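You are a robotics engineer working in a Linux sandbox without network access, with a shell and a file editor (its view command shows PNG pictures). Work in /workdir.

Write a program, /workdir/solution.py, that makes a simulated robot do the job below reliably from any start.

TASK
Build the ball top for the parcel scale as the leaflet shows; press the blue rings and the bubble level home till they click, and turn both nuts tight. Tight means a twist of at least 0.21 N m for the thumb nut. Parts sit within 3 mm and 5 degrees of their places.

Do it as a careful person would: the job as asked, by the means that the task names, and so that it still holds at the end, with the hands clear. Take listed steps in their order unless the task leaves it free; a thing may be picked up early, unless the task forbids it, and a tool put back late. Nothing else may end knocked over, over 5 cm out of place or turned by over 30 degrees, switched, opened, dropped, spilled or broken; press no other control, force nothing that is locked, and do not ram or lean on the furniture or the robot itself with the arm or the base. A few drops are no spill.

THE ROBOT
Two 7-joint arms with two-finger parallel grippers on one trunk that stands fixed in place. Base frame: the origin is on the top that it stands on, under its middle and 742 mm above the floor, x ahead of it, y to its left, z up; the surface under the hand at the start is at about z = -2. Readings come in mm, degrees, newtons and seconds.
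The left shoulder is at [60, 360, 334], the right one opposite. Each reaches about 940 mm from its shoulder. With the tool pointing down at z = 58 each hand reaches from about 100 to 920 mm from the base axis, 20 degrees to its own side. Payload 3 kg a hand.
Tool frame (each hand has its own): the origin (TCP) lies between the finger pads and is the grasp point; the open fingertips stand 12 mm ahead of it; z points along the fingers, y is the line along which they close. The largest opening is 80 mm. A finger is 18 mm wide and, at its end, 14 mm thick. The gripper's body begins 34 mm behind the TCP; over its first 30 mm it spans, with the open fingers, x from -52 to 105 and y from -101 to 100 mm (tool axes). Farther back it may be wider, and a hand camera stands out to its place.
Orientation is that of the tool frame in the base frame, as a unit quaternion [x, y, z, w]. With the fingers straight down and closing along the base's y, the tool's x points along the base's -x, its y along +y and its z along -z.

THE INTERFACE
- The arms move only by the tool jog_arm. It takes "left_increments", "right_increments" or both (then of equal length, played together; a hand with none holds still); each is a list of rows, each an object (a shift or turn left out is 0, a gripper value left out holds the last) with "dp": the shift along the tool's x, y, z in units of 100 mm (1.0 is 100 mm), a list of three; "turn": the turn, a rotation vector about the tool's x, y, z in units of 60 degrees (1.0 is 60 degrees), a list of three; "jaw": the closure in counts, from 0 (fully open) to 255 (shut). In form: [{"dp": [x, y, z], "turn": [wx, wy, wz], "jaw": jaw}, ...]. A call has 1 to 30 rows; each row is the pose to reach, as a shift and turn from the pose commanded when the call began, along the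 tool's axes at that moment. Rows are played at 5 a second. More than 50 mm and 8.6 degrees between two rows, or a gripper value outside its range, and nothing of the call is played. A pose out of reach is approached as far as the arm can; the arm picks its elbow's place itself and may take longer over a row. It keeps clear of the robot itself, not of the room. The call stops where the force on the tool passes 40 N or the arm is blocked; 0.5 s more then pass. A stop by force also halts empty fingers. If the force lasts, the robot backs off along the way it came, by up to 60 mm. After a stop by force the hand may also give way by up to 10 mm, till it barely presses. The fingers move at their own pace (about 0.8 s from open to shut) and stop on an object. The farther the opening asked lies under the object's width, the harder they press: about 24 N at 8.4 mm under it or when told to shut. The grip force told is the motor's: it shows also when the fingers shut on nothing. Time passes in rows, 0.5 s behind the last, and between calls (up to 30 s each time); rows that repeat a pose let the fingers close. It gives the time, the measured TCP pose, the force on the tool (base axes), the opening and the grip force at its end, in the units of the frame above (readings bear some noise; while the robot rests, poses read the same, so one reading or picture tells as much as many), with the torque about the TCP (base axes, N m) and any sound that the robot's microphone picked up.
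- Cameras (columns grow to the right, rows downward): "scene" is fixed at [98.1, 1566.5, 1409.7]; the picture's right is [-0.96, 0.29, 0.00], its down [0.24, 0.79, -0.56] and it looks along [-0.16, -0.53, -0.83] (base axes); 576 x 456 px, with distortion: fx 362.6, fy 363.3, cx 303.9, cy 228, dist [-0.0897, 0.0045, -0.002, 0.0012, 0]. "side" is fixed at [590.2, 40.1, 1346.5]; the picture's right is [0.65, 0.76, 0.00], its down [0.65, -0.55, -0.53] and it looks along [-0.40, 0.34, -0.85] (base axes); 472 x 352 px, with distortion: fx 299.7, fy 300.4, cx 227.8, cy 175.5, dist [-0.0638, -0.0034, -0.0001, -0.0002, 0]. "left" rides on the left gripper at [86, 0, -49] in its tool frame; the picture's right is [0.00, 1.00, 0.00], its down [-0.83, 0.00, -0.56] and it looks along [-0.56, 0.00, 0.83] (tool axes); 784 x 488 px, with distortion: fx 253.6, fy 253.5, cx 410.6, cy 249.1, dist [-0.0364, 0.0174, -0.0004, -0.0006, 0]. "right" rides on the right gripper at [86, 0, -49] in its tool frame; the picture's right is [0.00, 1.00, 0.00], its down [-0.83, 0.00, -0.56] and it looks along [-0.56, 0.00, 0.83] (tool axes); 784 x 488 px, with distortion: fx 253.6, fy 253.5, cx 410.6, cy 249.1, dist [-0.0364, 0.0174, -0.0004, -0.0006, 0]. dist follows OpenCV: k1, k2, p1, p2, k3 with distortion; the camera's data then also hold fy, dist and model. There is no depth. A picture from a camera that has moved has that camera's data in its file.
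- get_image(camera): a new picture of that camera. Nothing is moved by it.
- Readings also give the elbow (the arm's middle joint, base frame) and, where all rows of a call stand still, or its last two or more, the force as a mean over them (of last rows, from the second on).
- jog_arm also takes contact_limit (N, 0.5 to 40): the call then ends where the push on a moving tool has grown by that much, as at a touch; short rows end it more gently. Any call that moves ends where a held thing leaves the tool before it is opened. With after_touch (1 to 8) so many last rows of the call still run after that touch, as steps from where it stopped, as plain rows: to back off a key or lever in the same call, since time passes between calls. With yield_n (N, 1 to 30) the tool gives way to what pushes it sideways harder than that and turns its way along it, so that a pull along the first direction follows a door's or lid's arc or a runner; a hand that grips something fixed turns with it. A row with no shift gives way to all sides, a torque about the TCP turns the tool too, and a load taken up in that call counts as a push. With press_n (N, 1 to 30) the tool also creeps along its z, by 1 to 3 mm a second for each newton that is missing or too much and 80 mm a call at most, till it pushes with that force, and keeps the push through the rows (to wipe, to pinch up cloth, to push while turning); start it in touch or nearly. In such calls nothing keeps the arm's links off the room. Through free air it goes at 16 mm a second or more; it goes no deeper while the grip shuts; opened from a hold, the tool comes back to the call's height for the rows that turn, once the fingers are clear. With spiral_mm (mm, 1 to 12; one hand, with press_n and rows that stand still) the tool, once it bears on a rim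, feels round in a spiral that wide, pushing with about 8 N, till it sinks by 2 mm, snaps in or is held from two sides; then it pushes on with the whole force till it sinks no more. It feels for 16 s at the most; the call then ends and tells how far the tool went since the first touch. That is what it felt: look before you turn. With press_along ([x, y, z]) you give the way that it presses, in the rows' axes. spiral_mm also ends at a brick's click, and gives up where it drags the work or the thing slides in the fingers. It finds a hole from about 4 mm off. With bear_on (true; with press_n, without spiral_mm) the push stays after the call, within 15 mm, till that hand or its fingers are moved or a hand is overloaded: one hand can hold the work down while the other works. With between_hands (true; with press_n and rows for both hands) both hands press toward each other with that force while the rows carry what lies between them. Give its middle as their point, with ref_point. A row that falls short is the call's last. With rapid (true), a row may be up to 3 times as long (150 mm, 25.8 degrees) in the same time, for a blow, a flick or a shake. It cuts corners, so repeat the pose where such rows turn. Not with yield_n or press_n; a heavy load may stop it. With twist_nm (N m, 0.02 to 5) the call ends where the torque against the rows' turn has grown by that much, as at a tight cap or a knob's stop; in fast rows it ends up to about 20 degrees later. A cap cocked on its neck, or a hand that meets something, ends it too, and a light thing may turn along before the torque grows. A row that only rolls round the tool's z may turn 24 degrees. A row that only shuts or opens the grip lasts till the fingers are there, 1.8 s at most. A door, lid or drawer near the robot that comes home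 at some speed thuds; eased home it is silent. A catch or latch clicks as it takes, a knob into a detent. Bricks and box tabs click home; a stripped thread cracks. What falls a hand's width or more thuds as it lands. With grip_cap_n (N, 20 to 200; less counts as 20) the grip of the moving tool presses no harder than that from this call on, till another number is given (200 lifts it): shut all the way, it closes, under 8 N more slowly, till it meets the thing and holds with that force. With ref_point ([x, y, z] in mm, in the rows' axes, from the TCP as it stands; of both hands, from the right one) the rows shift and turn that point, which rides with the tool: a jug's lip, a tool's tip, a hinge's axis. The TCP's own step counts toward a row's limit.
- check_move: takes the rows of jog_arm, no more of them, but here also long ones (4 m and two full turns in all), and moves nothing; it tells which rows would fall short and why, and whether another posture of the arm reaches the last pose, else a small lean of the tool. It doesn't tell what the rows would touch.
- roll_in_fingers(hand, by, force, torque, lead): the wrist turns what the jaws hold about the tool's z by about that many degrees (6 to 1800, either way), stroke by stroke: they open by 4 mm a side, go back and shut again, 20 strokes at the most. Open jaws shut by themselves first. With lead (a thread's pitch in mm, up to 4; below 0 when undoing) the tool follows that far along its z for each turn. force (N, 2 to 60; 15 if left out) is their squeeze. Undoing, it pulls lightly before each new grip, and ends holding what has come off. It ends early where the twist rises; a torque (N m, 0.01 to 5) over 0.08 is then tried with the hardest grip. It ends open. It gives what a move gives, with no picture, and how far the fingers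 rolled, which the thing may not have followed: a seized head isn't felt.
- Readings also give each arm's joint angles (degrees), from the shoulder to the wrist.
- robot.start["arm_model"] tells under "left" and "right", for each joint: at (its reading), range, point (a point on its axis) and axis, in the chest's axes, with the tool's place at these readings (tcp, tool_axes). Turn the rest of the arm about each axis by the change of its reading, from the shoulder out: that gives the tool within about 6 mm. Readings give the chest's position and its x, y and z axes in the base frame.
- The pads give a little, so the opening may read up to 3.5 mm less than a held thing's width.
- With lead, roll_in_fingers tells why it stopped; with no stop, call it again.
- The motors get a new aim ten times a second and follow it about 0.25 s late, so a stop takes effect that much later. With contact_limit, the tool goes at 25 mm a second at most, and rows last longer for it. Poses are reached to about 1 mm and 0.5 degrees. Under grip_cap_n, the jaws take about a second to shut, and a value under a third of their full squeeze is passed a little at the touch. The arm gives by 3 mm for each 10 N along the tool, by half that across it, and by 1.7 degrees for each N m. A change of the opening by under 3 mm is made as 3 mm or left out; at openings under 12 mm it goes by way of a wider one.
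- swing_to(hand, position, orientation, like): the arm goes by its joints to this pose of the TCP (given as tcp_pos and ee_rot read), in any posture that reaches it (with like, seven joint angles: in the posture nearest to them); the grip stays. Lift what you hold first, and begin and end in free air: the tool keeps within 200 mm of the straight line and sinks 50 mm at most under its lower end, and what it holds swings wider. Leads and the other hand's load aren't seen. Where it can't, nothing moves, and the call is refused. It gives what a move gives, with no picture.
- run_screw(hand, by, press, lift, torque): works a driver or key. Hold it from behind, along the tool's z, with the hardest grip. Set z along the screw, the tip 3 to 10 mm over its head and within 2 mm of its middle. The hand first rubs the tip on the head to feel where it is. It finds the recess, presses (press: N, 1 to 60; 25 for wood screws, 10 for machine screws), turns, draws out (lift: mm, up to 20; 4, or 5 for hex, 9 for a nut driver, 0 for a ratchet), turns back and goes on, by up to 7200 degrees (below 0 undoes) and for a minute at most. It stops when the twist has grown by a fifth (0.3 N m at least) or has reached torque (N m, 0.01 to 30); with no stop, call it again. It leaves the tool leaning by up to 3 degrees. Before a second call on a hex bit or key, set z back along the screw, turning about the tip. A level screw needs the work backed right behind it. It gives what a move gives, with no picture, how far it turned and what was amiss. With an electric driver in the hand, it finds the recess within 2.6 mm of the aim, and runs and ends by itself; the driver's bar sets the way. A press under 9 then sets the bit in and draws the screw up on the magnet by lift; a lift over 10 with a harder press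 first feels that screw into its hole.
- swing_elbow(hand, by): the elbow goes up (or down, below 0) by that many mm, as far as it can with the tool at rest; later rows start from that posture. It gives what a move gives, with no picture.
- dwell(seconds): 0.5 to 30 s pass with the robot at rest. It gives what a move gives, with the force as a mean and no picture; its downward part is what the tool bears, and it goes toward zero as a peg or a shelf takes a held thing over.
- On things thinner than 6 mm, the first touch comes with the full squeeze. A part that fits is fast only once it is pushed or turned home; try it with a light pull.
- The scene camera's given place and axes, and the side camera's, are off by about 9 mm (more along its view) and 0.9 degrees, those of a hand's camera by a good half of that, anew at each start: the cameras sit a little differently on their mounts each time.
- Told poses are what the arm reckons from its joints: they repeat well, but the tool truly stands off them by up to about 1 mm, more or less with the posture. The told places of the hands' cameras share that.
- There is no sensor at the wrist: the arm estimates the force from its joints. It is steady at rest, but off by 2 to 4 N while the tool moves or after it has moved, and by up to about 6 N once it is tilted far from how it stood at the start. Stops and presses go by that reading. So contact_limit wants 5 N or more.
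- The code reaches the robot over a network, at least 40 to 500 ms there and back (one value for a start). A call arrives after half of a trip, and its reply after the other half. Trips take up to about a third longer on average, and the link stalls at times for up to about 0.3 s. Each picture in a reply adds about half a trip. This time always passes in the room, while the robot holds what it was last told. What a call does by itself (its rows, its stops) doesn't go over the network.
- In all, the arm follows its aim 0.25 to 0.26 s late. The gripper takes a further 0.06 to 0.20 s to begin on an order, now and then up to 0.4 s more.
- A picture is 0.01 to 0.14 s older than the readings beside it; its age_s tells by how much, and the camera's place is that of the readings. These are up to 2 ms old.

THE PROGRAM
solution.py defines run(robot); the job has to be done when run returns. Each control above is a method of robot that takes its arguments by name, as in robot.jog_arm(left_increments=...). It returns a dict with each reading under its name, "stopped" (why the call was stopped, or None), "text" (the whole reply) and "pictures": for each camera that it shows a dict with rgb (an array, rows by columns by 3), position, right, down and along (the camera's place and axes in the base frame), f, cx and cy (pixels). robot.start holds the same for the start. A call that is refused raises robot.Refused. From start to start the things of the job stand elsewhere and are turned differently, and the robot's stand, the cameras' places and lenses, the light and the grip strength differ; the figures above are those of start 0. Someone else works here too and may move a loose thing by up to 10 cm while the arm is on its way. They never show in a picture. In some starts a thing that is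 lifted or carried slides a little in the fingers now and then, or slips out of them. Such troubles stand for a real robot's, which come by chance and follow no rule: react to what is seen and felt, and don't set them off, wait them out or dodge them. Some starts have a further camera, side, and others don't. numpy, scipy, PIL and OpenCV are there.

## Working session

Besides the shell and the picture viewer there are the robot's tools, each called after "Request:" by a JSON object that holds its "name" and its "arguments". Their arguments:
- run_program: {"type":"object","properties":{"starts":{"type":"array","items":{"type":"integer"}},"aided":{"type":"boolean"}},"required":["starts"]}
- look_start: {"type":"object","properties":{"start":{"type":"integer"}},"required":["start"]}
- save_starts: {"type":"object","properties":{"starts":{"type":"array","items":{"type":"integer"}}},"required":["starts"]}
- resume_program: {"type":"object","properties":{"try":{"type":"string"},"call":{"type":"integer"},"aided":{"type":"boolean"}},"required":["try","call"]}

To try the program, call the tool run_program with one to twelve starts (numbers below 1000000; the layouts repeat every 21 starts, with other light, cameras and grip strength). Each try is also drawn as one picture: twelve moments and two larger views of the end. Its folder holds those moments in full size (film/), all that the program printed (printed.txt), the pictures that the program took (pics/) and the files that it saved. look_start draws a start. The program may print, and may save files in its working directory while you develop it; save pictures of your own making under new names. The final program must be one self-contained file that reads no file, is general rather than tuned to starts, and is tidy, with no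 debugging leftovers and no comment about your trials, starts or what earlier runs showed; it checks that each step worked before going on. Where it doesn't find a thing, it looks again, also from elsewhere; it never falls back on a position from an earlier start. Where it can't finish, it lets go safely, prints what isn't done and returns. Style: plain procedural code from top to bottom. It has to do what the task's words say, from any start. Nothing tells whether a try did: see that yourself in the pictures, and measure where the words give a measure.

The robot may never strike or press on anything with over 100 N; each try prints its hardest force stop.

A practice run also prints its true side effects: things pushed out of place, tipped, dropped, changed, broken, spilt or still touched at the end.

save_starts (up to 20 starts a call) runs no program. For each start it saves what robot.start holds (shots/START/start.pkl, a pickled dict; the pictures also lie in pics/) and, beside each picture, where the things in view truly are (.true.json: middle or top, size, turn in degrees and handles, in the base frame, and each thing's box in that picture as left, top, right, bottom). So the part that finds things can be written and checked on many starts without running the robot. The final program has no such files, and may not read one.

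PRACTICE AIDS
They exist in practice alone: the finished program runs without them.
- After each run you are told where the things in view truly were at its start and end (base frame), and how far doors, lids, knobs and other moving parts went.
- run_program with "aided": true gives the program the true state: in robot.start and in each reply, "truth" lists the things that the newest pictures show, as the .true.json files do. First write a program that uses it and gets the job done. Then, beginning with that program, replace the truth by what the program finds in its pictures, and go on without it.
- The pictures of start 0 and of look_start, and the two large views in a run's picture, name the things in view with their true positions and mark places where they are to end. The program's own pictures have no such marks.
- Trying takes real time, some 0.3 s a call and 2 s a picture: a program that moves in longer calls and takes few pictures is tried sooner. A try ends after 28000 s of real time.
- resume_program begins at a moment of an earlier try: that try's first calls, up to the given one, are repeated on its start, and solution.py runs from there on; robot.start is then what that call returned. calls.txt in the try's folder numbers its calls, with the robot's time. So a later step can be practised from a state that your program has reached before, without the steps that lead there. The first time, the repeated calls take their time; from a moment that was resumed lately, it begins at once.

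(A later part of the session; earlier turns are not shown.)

```bash
cd /workdir && ls && wc -l src/*.py
```

```text
__pycache__
aq.sh
at.sh
balls.pkl
build.sh
cam.py
dev.py
e1.py
e2.py
ed.py
final.py
g.sh
ld.py
lg.sh
log.py
main.py
mk.py
mont.py
pics
resume.txt
runs
s1.txt
s2.txt
shots
sim.py
sims.sh
sm.py
sol_dev.py
solution.py
src
src_bak1
src_bak2
src_bak3
src_bak4
start0
strip.py
t1.py
t10.py
t11.py
t12.py
t13.py
t14.py
t15.py
t16.py
t17.py
t18.py
t2.py
t20.py
t21.py
t22.py
t23.py
t24.py
t25.py
t26.py
t3.py
t30.py
t31.py
t32.py
t33.py
t34.py
t35.py
t36.py
t37.py
t38.py
t39.py
t4.py
t40.py
t41.py
t42.py
t43.py
t44.py
t45.py
t46.py
t47.py
t48.py
t49.py
t5.py
t50.py
t51.py
t52.py
t53.py
t54.py
t55.py
t56.py
t57.py
t58.py
t59.py
t6.py
t60.py
t61.py
t62.py
t7.py
t8.py
t9.py
tr.py
v
   109 src/00_head.py
    75 src/10_geometry.py
   248 src/20_planning.py
   122 src/30_motion.py
   280 src/40_camera.py
    59 src/50_platter.py
   168 src/55_room.py
   214 src/60_parts.py
   328 src/70_pick.py
   234 src/80_place.py
    72 src/85_shift.py
   164 src/90_run.py
  2073 total
```

```bash
cd /workdir && python sm.py 036 2>&1 | cut -c1-220 | head -120
```

```text
036_start30  SHIFT [0. 0.]|cu-24|cu-12|cu12|cuR-24|cu60~|cu FAIL@212 looka|cu|baR|ba|ba|ba-12 FAIL@314 looka|ba-12 FAIL@332 looka|ba~ FAIL@350 looka|ba~ FAIL@368 looka|baR12|ba FAIL@419 looka|ba FAIL@437 looka|ba FAIL@45
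036_start34  SHIFT [0. 0.]|cu|cu|cu FAIL@124 looka|cuR SLIP@153 FAIL@154 looka|cu-12|cu12|cu|ba|ba|ba|ba|ba|ri|ri|ri HIT@405|ri FAIL@429 looka tipsT|ri-12|leR HIT@494 FAIL@496 looka tipsT|ba(0.47)|nu 2110:T-0.17 2140:T-0
036_start36  SHIFT [0. 0.]|cu|cu|cu|cu|cu|ba|ba|ba|ba|ba-12|ri HIT@287|ri|ri|ri-12 HIT@356|ri|les|ba|nus 2100:T-0.04 2130:T-0.22|nu 1500:T0.0 2440:T0.02 2790:T-0.15 2820:T-0.17
036_start68  SHIFT [ 50.|ri~ FAIL@81 looka SHIFT [ 50.|le~ SHIFT [ 50.|ri~ SHIFT [ 50.|nu~ SHIFT [ 50. HIT@138 SHIFT [ 50. SHIFT [0. 0.]|cu|cu|cus|cu|cu-12 held[3 0 0 0 0]|ba|ba|ba|ba|ba|ri|riR-12|ri-12|ri-12|ri|le|ba~|b
036_start79  SHIFT [0. 0.]|cu12 FAIL@88 looka|cu12|cus|cu|cu12s|cu12|ba|ba|ba|ba|ba-12(-0.39) FAIL@317 looka(-0.02)|baR FAIL@341 looka|baR|ri|ri|riR|ri12|riR-12 HIT@495|le-12s|ba|nu 2270:T-0.08 2300:T-0.27|nuR-33~ SHORT@
036_start9  SHIFT [0. 0.]|cus|cus|cu|cu|cu53~|cu|ba|ba|ba|ba|ba|ri HIT@307|ri|ri HIT@353|ri|ri-12|le HIT@424|bas(0.54)|nu 2100:T-0.14 2130:T-0.15|nu 2100:T-0.19 2130:T-0.1
```

```bash
cd /workdir && cat src/00_head.py src/10_geometry.py src/20_planning.py
```

```text
"""Builds the ball top: cups, balls, rings, bubble level, stop bar and thumb nuts, in the leaflet's order.

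Lengths are in mm, angles in degrees, places in the base frame unless a name says otherwise.
"""
from collections import namedtuple
from itertools import product
from types import SimpleNamespace

import cv2
import numpy as np
from scipy.optimize import least_squares
from scipy.spatial.transform import Rotation

UP = np.array([0.0, 0.0, 1.0])
TOOL_DOWN = np.diag([-1.0, 1.0, -1.0])

# The right arm as (link offset, joint offset, twist) per joint; the left arm is its mirror image.
LINKS = [(0, 334, 0), (0, 0, -90), (0, 316, 90), (82.5, 0, 90), (-82.5, 384, -90), (0, 0, 90), (88, 207, 90)]
JOINT_SIGN = np.array([1, 1, 1, -1, 1, -1, 1])
JOINT_ZERO = np.array([0, 0, 0, 0, 0, 180, 180])
JOINT_RANGE = np.array([[-164, -99, -164, 6, -164, -33, -209], [164, 99, 164, 174, 164, 179, 119]], float)
EASY_POSTURE = np.array([0, -10, 0, 130, 0, 50, -20], float)
BASE = np.array([60.0, 360.0, 0.0])
SIDE = {"left": 1, "right": -1}
OTHER = {"left": "right", "right": "left"}
# Spheres that wrap an arm: (link, x, y, z in that link's frame, radius). Link 6 is the tool frame.
SPHERES = np.array([
    (0, 0, -75, 0, 62), (0, 0, -30, -20, 62), (0, 0, -35, -70, 60), (0, 0, -5, -120, 60), (0, 0, 0, -170, 60),
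    (1, 0, 0, 75, 62), (1, 0, -20, 30, 62), (1, 0, -70, 35, 60), (1, 0, -120, 5, 60), (1, 0, -170, 0, 60),
    (2, 0, 0, -100, 60), (2, 30, 25, -50, 58), (2, 82, 60, 0, 57),
    (3, 0, 0, 0, 57), (3, 0, 0, 60, 57), (3, -50, 45, 25, 58), (3, -82, 95, 0, 60),
    (4, 0, 0, -220, 60), (4, 0, 50, -175, 50), (4, 0, 80, -125, 36), (4, 0, 90, -70, 38), (4, 0, 70, 0, 60),
    (5, 0, 0, 0, 54), (5, 85, -10, 0, 52), (5, 85, 35, 0, 54),
    (6, 0, 0, -135, 52), (6, 0, 55, -125, 36), (6, 0, -55, -125, 36), (6, 0, 72, -66, 40), (6, 0, -72, -66, 40),
    (6, 0, 25, -66, 42), (6, 0, -25, -66, 42), (6, 50, 0, -85, 28), (6, 90, 0, -62, 34), (6, -40, 0, -42, 28),
    (6, 0, 0, -15, 32)], float)
FIRST_WRIST_SPHERE, FIRST_HAND_SPHERE = 20, 25
# Spheres for the arms' bases and for the mast between them; the mast's are slimmer by the margin that it doesn't need.
FIXED_SPHERES = np.array(
    [(x, y, z, r) for y in (360, -360) for x, z, r in ((60, 35, 74), (60, 95, 68), (-20, 40, 85))]
    + [(0, 0, 10, 40), (-130, 0, 890, 90)]
    + [(-15 - 0.24 * rise, 0, 100 + rise, 20) for rise in range(0, 800, 40)], float)
# The bases and the mast's foot in the height map: (x, y, half length, half width, rounding, top).
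BODY_BLOCKS = [(60, 360, 0, 0, 82, 140), (60, -360, 0, 0, 82, 140), (0, 0, 0, 0, 64, 50), (0, 0, 0, 0, 50, 90),
               (-30, 0, 98, 20, 6, 105)]
# The robot takes no part of a hand into a cylinder of this size round each base.
GUARD_RADIUS, GUARD_TOP = 101.5, 170.0
SWING_MARGIN, JOG_MARGIN = 38.0, 16.0
CAMERA_IN_TOOL, CAMERA_SLANT = np.array([86.0, 0.0, -49.0]), 34.0
MOUNT_TURN = 0.5
# The edges of a wide open finger's dark block that the hand's camera sees, in the tool frame.
BLOCK_EDGES = [((6.9, 43, 11), (6.9, 49.5, 11)), ((-6.9, 42, -6.5), (-6.9, 47, -6.5)),
               ((6.9, 50.55, 10), (6.9, 50.55, -4.5))]
FINGERTIP, FINGER_POINTS = 12.0, 42
LIFT, HOVER = 80.0, 50.0

# Height maps of the bench.
CELL, MAP_CORNER, MAP_SHAPE = 3.0, np.array([-450.0, -900.0]), (600, 780)
MARGINS = (0, 3, 7, 14, 28)
# What each of the margins costs a plan when the fingers or the palm don't keep it.
COLLISION = 100.0
FINGER_CRAMP, PALM_CRAMP = [COLLISION, 2.8, 0.8, 0.3, 0.1], [COLLISION, 7, 3, 1.1, 0.4]
TALLEST_THING, WALL_HEIGHT = 360.0, 3000.0
# Where the survey looks, as seen from the platter: ahead, to the left, and the camera's yaw and slant.
HIGH_SPOTS = [(240 + 45 * (-1) ** k, 480 - 120 * k, 8 * k - 32, 26) for k in range(9)]
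LOW_SPOTS = ([(-130 - 45 * (-1) ** k, 105 * k - 315, 36 - 12 * k, 4) for k in range(7)] + [(-40, 370, -20, 12)]
             + [(120 - 45 * (-1) ** k, 360 - 103 * k, 0, 16) for k in range(8)])
GAP_SPOTS = [(190, 330, -50, 12), (270, 270, -75, 12)]
HIGH_SURVEY, LOW_SURVEY = 560.0, 330.0

# The platter, in its own frame; heights count from the bench.
PLATTER_HALF, PLATTER_TOP, STUD_TOP = np.array([120.0, 85.0]), 30.0, 67.0
CUP_HOLES = [(-80, 20), (80, 20), (0, -8), (-80, -52), (80, -52)]
LEVEL_HOLE, BAR_SPOT = (0, -63), (0, 70)
STUDS = [(-90, 70), (90, 70)]
HANDLES, WEB_OPENING = [((0, -8), (-80, -52)), ((0, -8), (80, -52))], 77.0
CUP_HOLE_RADIUS, LEVEL_HOLE_RADIUS = 15.35, 10.5

# The parts. One with a length can only be gripped across it. A part is gripped at the height grip over its base, and
# then the opening reads width. Its base first meets the platter or what is on it at the height entry, and ends at the
# height seat; it can be set in with the hand pitched up to lean. Rims are circles (radius, height, half), of which the
# near half shows (1), the far half (-1) or all (0).
Kind = namedtuple("Kind", "length radius height width grip spots entry seat lean rims pitches",
                  defaults=([], 0, 0, -1, [], (0, 12, -12, 24, -24, -33, 36, -36, 46, 53, 60)))
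KINDS = {
    "cup": Kind(length=0, radius=19.0, height=32.0, width=31.0, grip=37.5, spots=CUP_HOLES, entry=30.0, seat=10.0,
                lean=24, rims=[(12.75, 31.4, 0), (15.7, 31.9, -1), (14.75, 2.2, 1)]),
    "ball": Kind(length=0, radius=12.5, height=25.0, width=23.5, grip=17.5, spots=CUP_HOLES, entry=42.0, seat=25.5,
                 lean=24),
    "ring": Kind(length=0, radius=20.0, height=11.5, width=38.6, grip=15.5, spots=CUP_HOLES, entry=44.0, seat=33.0,
                 lean=12, rims=[(11.3, 11.5, 0), (18.7, 11.3, -1), (19.9, 0.1, 1)]),
    "level": Kind(length=0, radius=10.0, height=20.0, width=18.8, grip=25.0, spots=[LEVEL_HOLE], entry=30.0, seat=20.0,
                  lean=12, rims=[(7.6, 19.8, 0), (9.6, 19.7, -1), (9.7, 0.8, 1)]),
    "bar": Kind(length=220.0, radius=10.0, height=26.0, width=19.6, grip=22.0, spots=[BAR_SPOT], entry=67.0, seat=30.0,
                lean=24),
    "nut": Kind(length=0, radius=14.5, height=16.0, width=28.0, grip=18.0, spots=STUDS, entry=67.0, seat=56.0,
                lean=0, rims=[(3.1, 16, 0), (13.9, 15.3, -1), (14.05, 5.7, 1)]),
    "fallen cup": Kind(length=26.0, radius=19.0, height=38.0, width=37.0, grip=17.0, pitches=(-24, -33, 36, 46, 56)),
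    "fallen bar": Kind(length=220.0, radius=13.0, height=20.0, width=25.6, grip=17.0, pitches=(0, -12, -24, -33))}
# The cup as a stack of cylinders (radius, bottom, top), and its pose when it lies with its mouth toward x.
CUP_STEPS, FALLEN_CUP = [(15, 0, 20), (19, 20, 23), (16, 23, 32)], np.array([-23.4, 0, 14.0, 0, 77])
BAR_HALF, BAR_HOLE = 110.0, 90.0
CLICKING = ("ring", "level")
GLINT_HEIGHT, LEAST_SCORE = 18.7, 0.5
NUT_OPENING, TIGHT = 38.0, 0.21


class Unfinished(Exception):
    """A step can't be done; the text says which."""


# ---------------------------------------------------------------- geometry and kinematics

def unit(v):
    v = np.asarray(v, float)
    return v / (np.linalg.norm(v, axis=-1, keepdims=True) + 1e-12)


def turn(vector):
    """The rotation matrix of a rotation vector."""
    return Rotation.from_rotvec(vector, degrees=True).as_matrix()


def turn_vector(matrix):
    return Rotation.from_matrix(matrix).as_rotvec(degrees=True)


def tool_axes(yaw, pitch=0.0):
    """Fingers down, the camera facing along yaw; a positive pitch makes the camera look more steeply."""
    return turn([0, 0, yaw]) @ turn([0, pitch, 0]) @ TOOL_DOWN


def heading(v):
    return np.degrees(np.arctan2(v[1], v[0]))


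def shoulder(hand):
    return BASE * [1, SIDE[hand], 1]


def link_frames(hand, joints):
    """Origins (n, 7, 3) and axes (n, 7, 3, 3) of the links; the last link is the tool."""
    angles = np.radians(np.atleast_2d(joints) * JOINT_SIGN + JOINT_ZERO) * -SIDE[hand]
    cos, sin = np.cos(angles)[..., None], np.sin(angles)[..., None]
    x, y, z = np.eye(3)[:, None] * np.ones((len(angles), 1))
    origin, origins, axes = shoulder(hand), [], []
    for i, (offset, length, twist) in enumerate(LINKS):
        if twist:
            way = np.sign(twist) * -SIDE[hand]
            y, z = way * z, -way * y
        origin = origin + offset * x + length * z
        x, y = cos[:, i] * x + sin[:, i] * y, cos[:, i] * y - sin[:, i] * x
        origins.append(origin)
        axes.append(np.stack([x, y, z], -1))
    return np.stack(origins, 1), np.stack(axes, 1)


def solve_joints(hand, joints, places, axes, steps, ease=0.0):
    """Damped inverse kinematics for many poses at once; ease draws the joints away from their ends."""
    joints = np.array(np.atleast_2d(joints), float)
    low, high = JOINT_RANGE[0] + 1.5, JOINT_RANGE[1] - 1.5
    for step in range(steps + 1):
        origins, frames = link_frames(hand, joints)
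        twist = np.radians(turn_vector(axes @ frames[:, 6].transpose(0, 2, 1)))
        error = np.hstack([(places - origins[:, 6]) / 300, twist])
        if step == steps:
            break
        spin = frames[..., 2] * (JOINT_SIGN * -SIDE[hand])[:, None]
        effect = np.concatenate([np.cross(spin, origins[:, 6:] - origins) / 300, spin], 2)
        drift = np.zeros_like(joints)
        if step < steps - 6:
            push = np.clip(low + 20 - joints, 0, None) - np.clip(joints - high + 20, 0, None)
            drift = ease * np.radians(push + (EASY_POSTURE - joints) * [0, 0.1, 0.3, 0, 0.1, 0, 0])
        wanted = error - np.einsum("njk,nj->nk", effect, drift)
        normal = effect.transpose(0, 2, 1) @ effect + 3e-4 * np.eye(6)
        change = np.degrees(drift + (effect @ np.linalg.solve(normal, wanted[..., None]))[..., 0])
        change /= np.maximum(np.abs(change).max(1, keepdims=True) / 20, 1)
        joints = np.clip(joints + change, low, high)
    return joints, np.linalg.norm(error, axis=1) < 0.001


def arm_spheres(hand, origins, frames):
    link, local = SPHERES[:, 0].astype(int), SPHERES[:, 1:4] * [1, -SIDE[hand], 1]
    return origins[:, link] + (frames[:, link] @ local[..., None])[..., 0]


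# ---------------------------------------------------------------- clearance and planning

def cells(points):
    index = np.rint((np.asarray(points)[..., :2] - MAP_CORNER) / CELL).astype(int)
    return np.clip(index[..., 0], 0, MAP_SHAPE[0] - 1), np.clip(index[..., 1], 0, MAP_SHAPE[1] - 1)


def map_points():
    return MAP_CORNER + CELL * np.stack(np.indices(MAP_SHAPE), -1)


def grow(heights, radius):
    reach = np.arange(-int(radius / CELL + 0.5), int(radius / CELL + 0.5) + 1) * CELL
    return cv2.dilate(heights, (np.hypot(*np.meshgrid(reach, reach)) <= radius + CELL / 2).astype(np.uint8))


def set_obstacles(w, heights):
    """Keeps a height map, grown by each of the margins for the hand, and for the arm's slim and thick links."""
    heights = heights.astype(np.float32)
    w.hand_maps = [grow(heights, margin) for margin in MARGINS]
    w.arm_map = np.maximum(grow(heights, 40) + 62, [grow(heights, radius) + 35 for radius in (55, 66)])


def hand_outline(opening):
    """Points on the underside and the flanks of the hand, in the tool frame."""
    finger = [(0, 12), (7, 12), (14, 12), (14, 0), (15, -10), (21, -22), (28, -34)]
    camera = [(42, -76), (57, -70), (72, -54), (80, -47), (89, -41), (99, -56), (110, -72)]
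    points = [(x, s * (opening / 2 + y), z) for s in (1, -1) for x in (-9, 0, 9) for y, z in finger]
    points += [(x, y, -34) for x in (-16, -5, 5, 16) for y in np.linspace(-90, 90, 17)]
    points += [(x, y, -52) for x in (-22, 22) for y in np.linspace(-92, 92, 25)]
    points += [(x, y, z) for x in (-13, -4, 4, 13) for y in (-101, 101) for z in (-50, -90)]
    points += [(x, y, -90) for x in (-26, 26) for y in (-90, -65, -40, 40, 65, 90)]
    points += [(x, y, z) for y in (-13, -4, 4, 13) for x, z in camera]
    points += [(x, y, -40) for x in (-28, -40, -51) for y in (-15, -5, 5, 15)]
    return np.array(points, float)


def intrusions(w, places, axes, outline, below):
    """For each margin and each tool pose, how many points of the outline come nearer than that to a thing.

    The share below of each margin also counts downward.
    """
    points = places[:, None] + outline @ axes.transpose(0, 2, 1)
    index, height = cells(points), points[..., 2] - w.bench
    return np.array([(height - below * margin <= grown[index]).sum(1) for margin, grown in zip(MARGINS, w.hand_maps)])


def hand_room(w, places, axes, outline, below=0.7):
    """For each tool pose, how many of the margins the outline keeps from all things; 0 is a collision."""
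    return (intrusions(w, places, axes, outline, below) == 0).sum(0)


def sphere_gap(centres, radii, others, other_radii):
    square = (centres ** 2).sum(-1)[..., None] + (others ** 2).sum(-1)[..., None, :]
    distance = np.sqrt(np.maximum(square - 2 * centres @ np.swapaxes(others, -1, -2), 0))
    return (distance - radii[:, None] - other_radii).min((-1, -2))


def arm_gap(w, hand, joints, other_joints, margin=SWING_MARGIN):
    """For each posture, the least gap from the arm to the room and, beyond the margin, to the robot's other parts."""
    centres, radii = arm_spheres(hand, *link_frames(hand, joints)), SPHERES[:, 4]
    other = arm_spheres(OTHER[hand], *link_frames(OTHER[hand], other_joints))[0]
    wrist, palm = FIRST_WRIST_SPHERE, FIRST_HAND_SPHERE
    links, thick = centres[:, 10:palm + 1], np.int8(radii[10:palm + 1] > 55)
    return np.min([sphere_gap(centres[:, wrist:], radii[wrist:], centres[:, :10], radii[:10]) - margin,
                   sphere_gap(centres[:, palm:], radii[palm:], centres[:, 10:19], radii[10:19]),
                   sphere_gap(centres[:, 10:], radii[10:], FIXED_SPHERES[:, :3], FIXED_SPHERES[:, 3]) - margin,
                   sphere_gap(centres[:, 10:], radii[10:], other, radii) - margin,
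                   (links[..., 2] - w.bench - w.arm_map[(thick, *cells(links))]).min(1)], 0)


def joints_of(w, hand):
    return np.array(w.reading[hand + "_joint angles"], float)


def pose_of(w, hand):
    return np.array(w.reading[hand + "_tcp_pos"], float), Rotation.from_quat(w.reading[hand + "_ee_rot"]).as_matrix()


def rest_posture(w, hand):
    """The hand drawn in high over its own shoulder, and not turned inward if the wall is known to leave room for that.

    A hand that holds something stays put.
    """
    if len(w.load[hand]):
        return joints_of(w, hand)
    inmost = 0 if w.wall and w.wall[1] - w.wall[0] @ shoulder(hand)[:2] > 450 else 60
    bearing = np.clip(-SIDE[hand] * heading(pose_of(w, hand)[0] - shoulder(hand)), -90, inmost)
    return np.array([bearing, -45.0, 0.0, 105.0, 0.0, 120.0, 0.0])


def find_postures(w, hand, places, axes, seeds=14):
    """Clear postures for tool poses; gives the index of each one's pose, and its joints."""
    index = np.repeat(np.arange(len(places)), seeds)
    start = EASY_POSTURE + w.random.uniform(-1, 1, (len(index), 7)) * [0, 40, 90, 30, 160, 40, 0]
    start[::seeds] = EASY_POSTURE
    start[:, 0] = -SIDE[hand] * heading((places[index] - shoulder(hand)).T) - start[:, 2]
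    roll = start[:, 0] + start[:, 2] - start[:, 4] + SIDE[hand] * heading(-axes[index, :, 0].T)
    start[:, 6] = (roll + 225) % 360 - 225
    start[1::seeds] = joints_of(w, hand)
    joints, good = solve_joints(hand, start, places[index], axes[index], 45, ease=0.3)
    good &= arm_gap(w, hand, joints, rest_posture(w, OTHER[hand]), JOG_MARGIN) > 2
    return index[good], joints[good]


def rate_postures(w, hand, low, retreat=(), stay=0.0):
    """The postures after the tool has gone through the retreat, and how awkward each is; infinite if barred.

    The longer the stay, the worse is a tightly folded arm, since jogging lets it drift to its joints' ends.
    """
    (origins, frames), resting = link_frames(hand, low), rest_posture(w, OTHER[hand])
    high, gap, good = low, np.inf, np.ones(len(low), bool)
    for shift in retreat:
        gap = np.minimum(gap, arm_gap(w, hand, high, resting, JOG_MARGIN))
        high, reached = solve_joints(hand, high, origins[:, 6] + shift, frames[:, 6], 4)
        good &= reached
    gap = np.minimum(gap, arm_gap(w, hand, high, resting))
    spare = np.minimum(np.minimum(low, high) - JOINT_RANGE[0], JOINT_RANGE[1] - np.maximum(low, high))
    bend = np.minimum(low, high)[:, 3]
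    good &= (gap > 2) & (spare.min(1) > 2) & (bend > 36) & (np.abs(high - low).max(1) < 50)
    for posture in w.dead_ends[hand]:
        good &= np.abs(high - posture).max(1) > 25
    folded = np.clip(low[:, 3] - 163, 0, None) / 2 + np.clip(np.abs(low[:, 4]) - 60, 0, None) / 16
    cost = (np.clip(1 - spare / [20, 20, 20, 8, 20, 12, 25], 0, 1).sum(1) + np.clip(1 - gap / 30, 0, 1)
            + stay * folded + np.clip((55 - bend) / 20, 0, 1) + np.abs(high - low).max(1) / 100
            + np.abs(high[:, [2, 4]]).sum(1) / 120 + np.abs(high - joints_of(w, hand)).max(1) / 300)
    return high, np.where(good, cost, np.inf)


def retreats(w, rise, roundabout):
    """Ways out from a pose, each as its cost, how high it goes straight up and where it then ends."""
    yield 0, rise, rise * UP
    for factor, off_wall in product((2, 3.5), (0, 30)) if roundabout else ():
        yield factor - 1 + off_wall / 100, factor * rise, np.append(-off_wall * w.wall[0], factor * rise)
    for aside in circle(rise * UP, 80, 8)[:, 0] if roundabout else ():
        yield 6, rise / 2, aside


def cramp(w, places, axes, opening):
    """For each tool pose, what the lack of room round the hand costs."""
    fingers, palm = np.split(hand_outline(opening), [FINGER_POINTS])
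    counts = np.vstack([intrusions(w, places, axes, fingers, 0), intrusions(w, places, axes, palm, 0.3)])
    x, y, z = (places[:, None] + hand_outline(opening) @ axes.transpose(0, 2, 1)).T
    depth = GUARD_RADIUS - np.where(z < GUARD_TOP, np.hypot(x - BASE[0], np.abs(y) - BASE[1]), np.inf).min(0)
    guard = COLLISION * (depth > 0) + 1.5 * np.maximum(depth + 2, 0)
    return (FINGER_CRAMP + PALM_CRAMP) @ ((counts > 0) + counts / 100) + guard


def best_pose(w, hand, places, axes, costs, opening, rise, roundabout=False, unwound=0.0):
    """The cheapest of some tool poses that has room for the hand, a posture for the arm and a way out; or None.

    With unwound, postures are preferred from which the wrist can go on turning clockwise.
    """
    costs, best = costs + cramp(w, places, axes, opening), None
    order = np.argsort(costs)[:np.sum(costs < COLLISION)]
    order = order[np.linalg.norm(places[order] - 207 * axes[order, :, 2] - shoulder(hand) - 334 * UP, axis=1) < 815]
    for batch in (order[k:k + 36] for k in range(0, min(len(order), 360), 36)):
        if best and best.cost < costs[batch[0]] + 0.5:
            break
        index, low = find_postures(w, hand, places[batch], axes[batch])
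        index = batch[index]
        for extra, lift, out in retreats(w, rise, roundabout) if len(index) else ():
            if best and best.cost < costs[index].min() + extra + 0.5:
                break
            upward, onward = np.linspace(0, lift * UP, int(3 + lift / 40))[1:], np.linspace(lift * UP, out, 5)[1:]
            retreat = np.vstack([upward, onward]) if extra else upward
            high, cost = rate_postures(w, hand, low, retreat, 0.4 if roundabout else 1 + unwound)
            cost += costs[index] + extra + unwound * (JOINT_RANGE[1, 6] - SIDE[hand] * high[:, 6]) / 100
            cost += 4 * cramp(w, places[index] + out, axes[index], opening)
            for shift in onward if extra else ():
                cost[cramp(w, places[index] + shift, axes[index], opening) > 14] = np.inf
            if cost.min() < (best.cost if best else np.inf):
                k = index[cost.argmin()]
                best = SimpleNamespace(hand=hand, index=k, place=places[k], axes=axes[k], opening=opening,
                                       joints=high[cost.argmin()], lift=lift, out=out, cost=cost.min())
    return best


def way_cost(w, hand, stops, outline, ends):
    """The cost of swinging through some postures on a way between two ends; infinite if something is in the way."""
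    sweeps = np.abs(np.diff(stops, axis=0)).max(1)
    legs = [ends] + [np.linspace(a, b, int(sweep) + 3) for a, b, sweep in zip(stops, stops[1:], sweeps)]
    joints = np.vstack(legs)
    origins, frames = link_frames(hand, joints)
    room = hand_room(w, origins[:, 6], frames[:, 6], outline)
    if not room[1] or (room < np.where(np.abs(joints[:, None] - ends).max(2) < 8, np.minimum(room[:2], 3), 4).min(1)).any():
        return np.inf
    gap, heights = arm_gap(w, hand, joints, joints_of(w, OTHER[hand])), origins[:, 6, 2]
    if gap.min() < min(10, *gap[:2] - 1) or heights.max() > max(600, *heights[:2]) + 50:
        return np.inf
    for track in np.split(origins[:, 6], np.cumsum([len(leg) for leg in legs]))[1:-1]:
        astray = np.linalg.norm(track - np.linspace(track[0], track[-1], len(track)), axis=1).max()
        if astray > 180 or track[:, 2].min() < track[[0, -1], 2].min() - 40:
            return np.inf
    return sweeps.sum() / 100 + 0.5 * len(stops) + heights.max() / 100 + 2 * np.mean(room < 5)


def search_way(w, hand, ends, outline):
    """Grows trees of clear swings from both ends till they meet; gives the postures to swing through, or None."""
    def clear(first, second):
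        return np.isfinite(way_cost(w, hand, np.array([first, second]), outline, ends))

    trees, paths = [[ends[:1]], [ends[1:]]], [None, None]
    for count in range(1200):
        target = ends[0] + w.random.random(7) * (ends[1] - ends[0])
        target[1:6] += w.random.random() * (EASY_POSTURE - target)[1:6]
        target = np.clip(target + w.random.normal(0, 25, 7), JOINT_RANGE[0] + 5, JOINT_RANGE[1] - 5)
        for side in (count % 2, 1 - count % 2):
            path = min(trees[side], key=lambda branch: np.linalg.norm(branch[-1] - target))
            for stop in np.linspace(path[-1], target, int(np.abs(target - path[-1]).max() / 15) + 2)[1:]:
                if not clear(path[-1], stop):
                    break
                path = np.vstack([path, stop])
                trees[side].append(path)
            target, paths[side] = path[-1], path
        if np.allclose(paths[0][-1], paths[1][-1]):
            way, kept = np.vstack([paths[0][:-1], paths[1][::-1]]), [0]
            while kept[-1] < len(way) - 1:
                onward = range(len(way) - 1, kept[-1], -1)
                kept.append(next((k for k in onward if clear(way[kept[-1]], way[k])), onward[-1]))
            return way[kept[1:]]
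    return None


def find_way(w, hand, goal, outline, detour=False):
    """Postures to swing through to reach the goal: straight, over raised poses or by a detour; or None."""
    ends = np.array([joints_of(w, hand), goal])
    if not detour and np.isfinite(way_cost(w, hand, ends, outline, ends)):
        return ends[1:]
    between = np.array([ends[0], ends.mean(0), ends[1]])
    origins, frames = link_frames(hand, between)
    ways, raised = [], [between]
    for rise in (35, 80, 160, 260):
        lifted = solve_joints(hand, raised[-1], origins[:, 6] + rise * UP, frames[:, 6], 12)[0]
        raised.append(lifted)
        ways += [lifted[pick] for pick in ([0], [1], [2], [0, 2], [0, 1, 2]) if not detour]
    for spread in (0, 8, 16, 30):
        for _ in range(50 if spread else 0):
            lifted = raised[w.random.integers(1, len(raised))].copy()
            lifted[1, 1:6] += w.random.random() * (EASY_POSTURE - lifted[1])[1:6]
            lifted[1] = np.clip(lifted[1] + w.random.normal(0, spread, 7), JOINT_RANGE[0] + 5, JOINT_RANGE[1] - 5)
            ways.append(lifted[[w.random.random() < 0.5, True, w.random.random() < 0.5]])
        costs = [way_cost(w, hand, np.vstack([ends[:1], way, ends[1:]]), outline, ends) for way in ways]
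        if np.isfinite(costs).any():
            return np.vstack([ways[int(np.argmin(costs))], ends[1:]])
    return search_way(w, hand, ends, outline)
```

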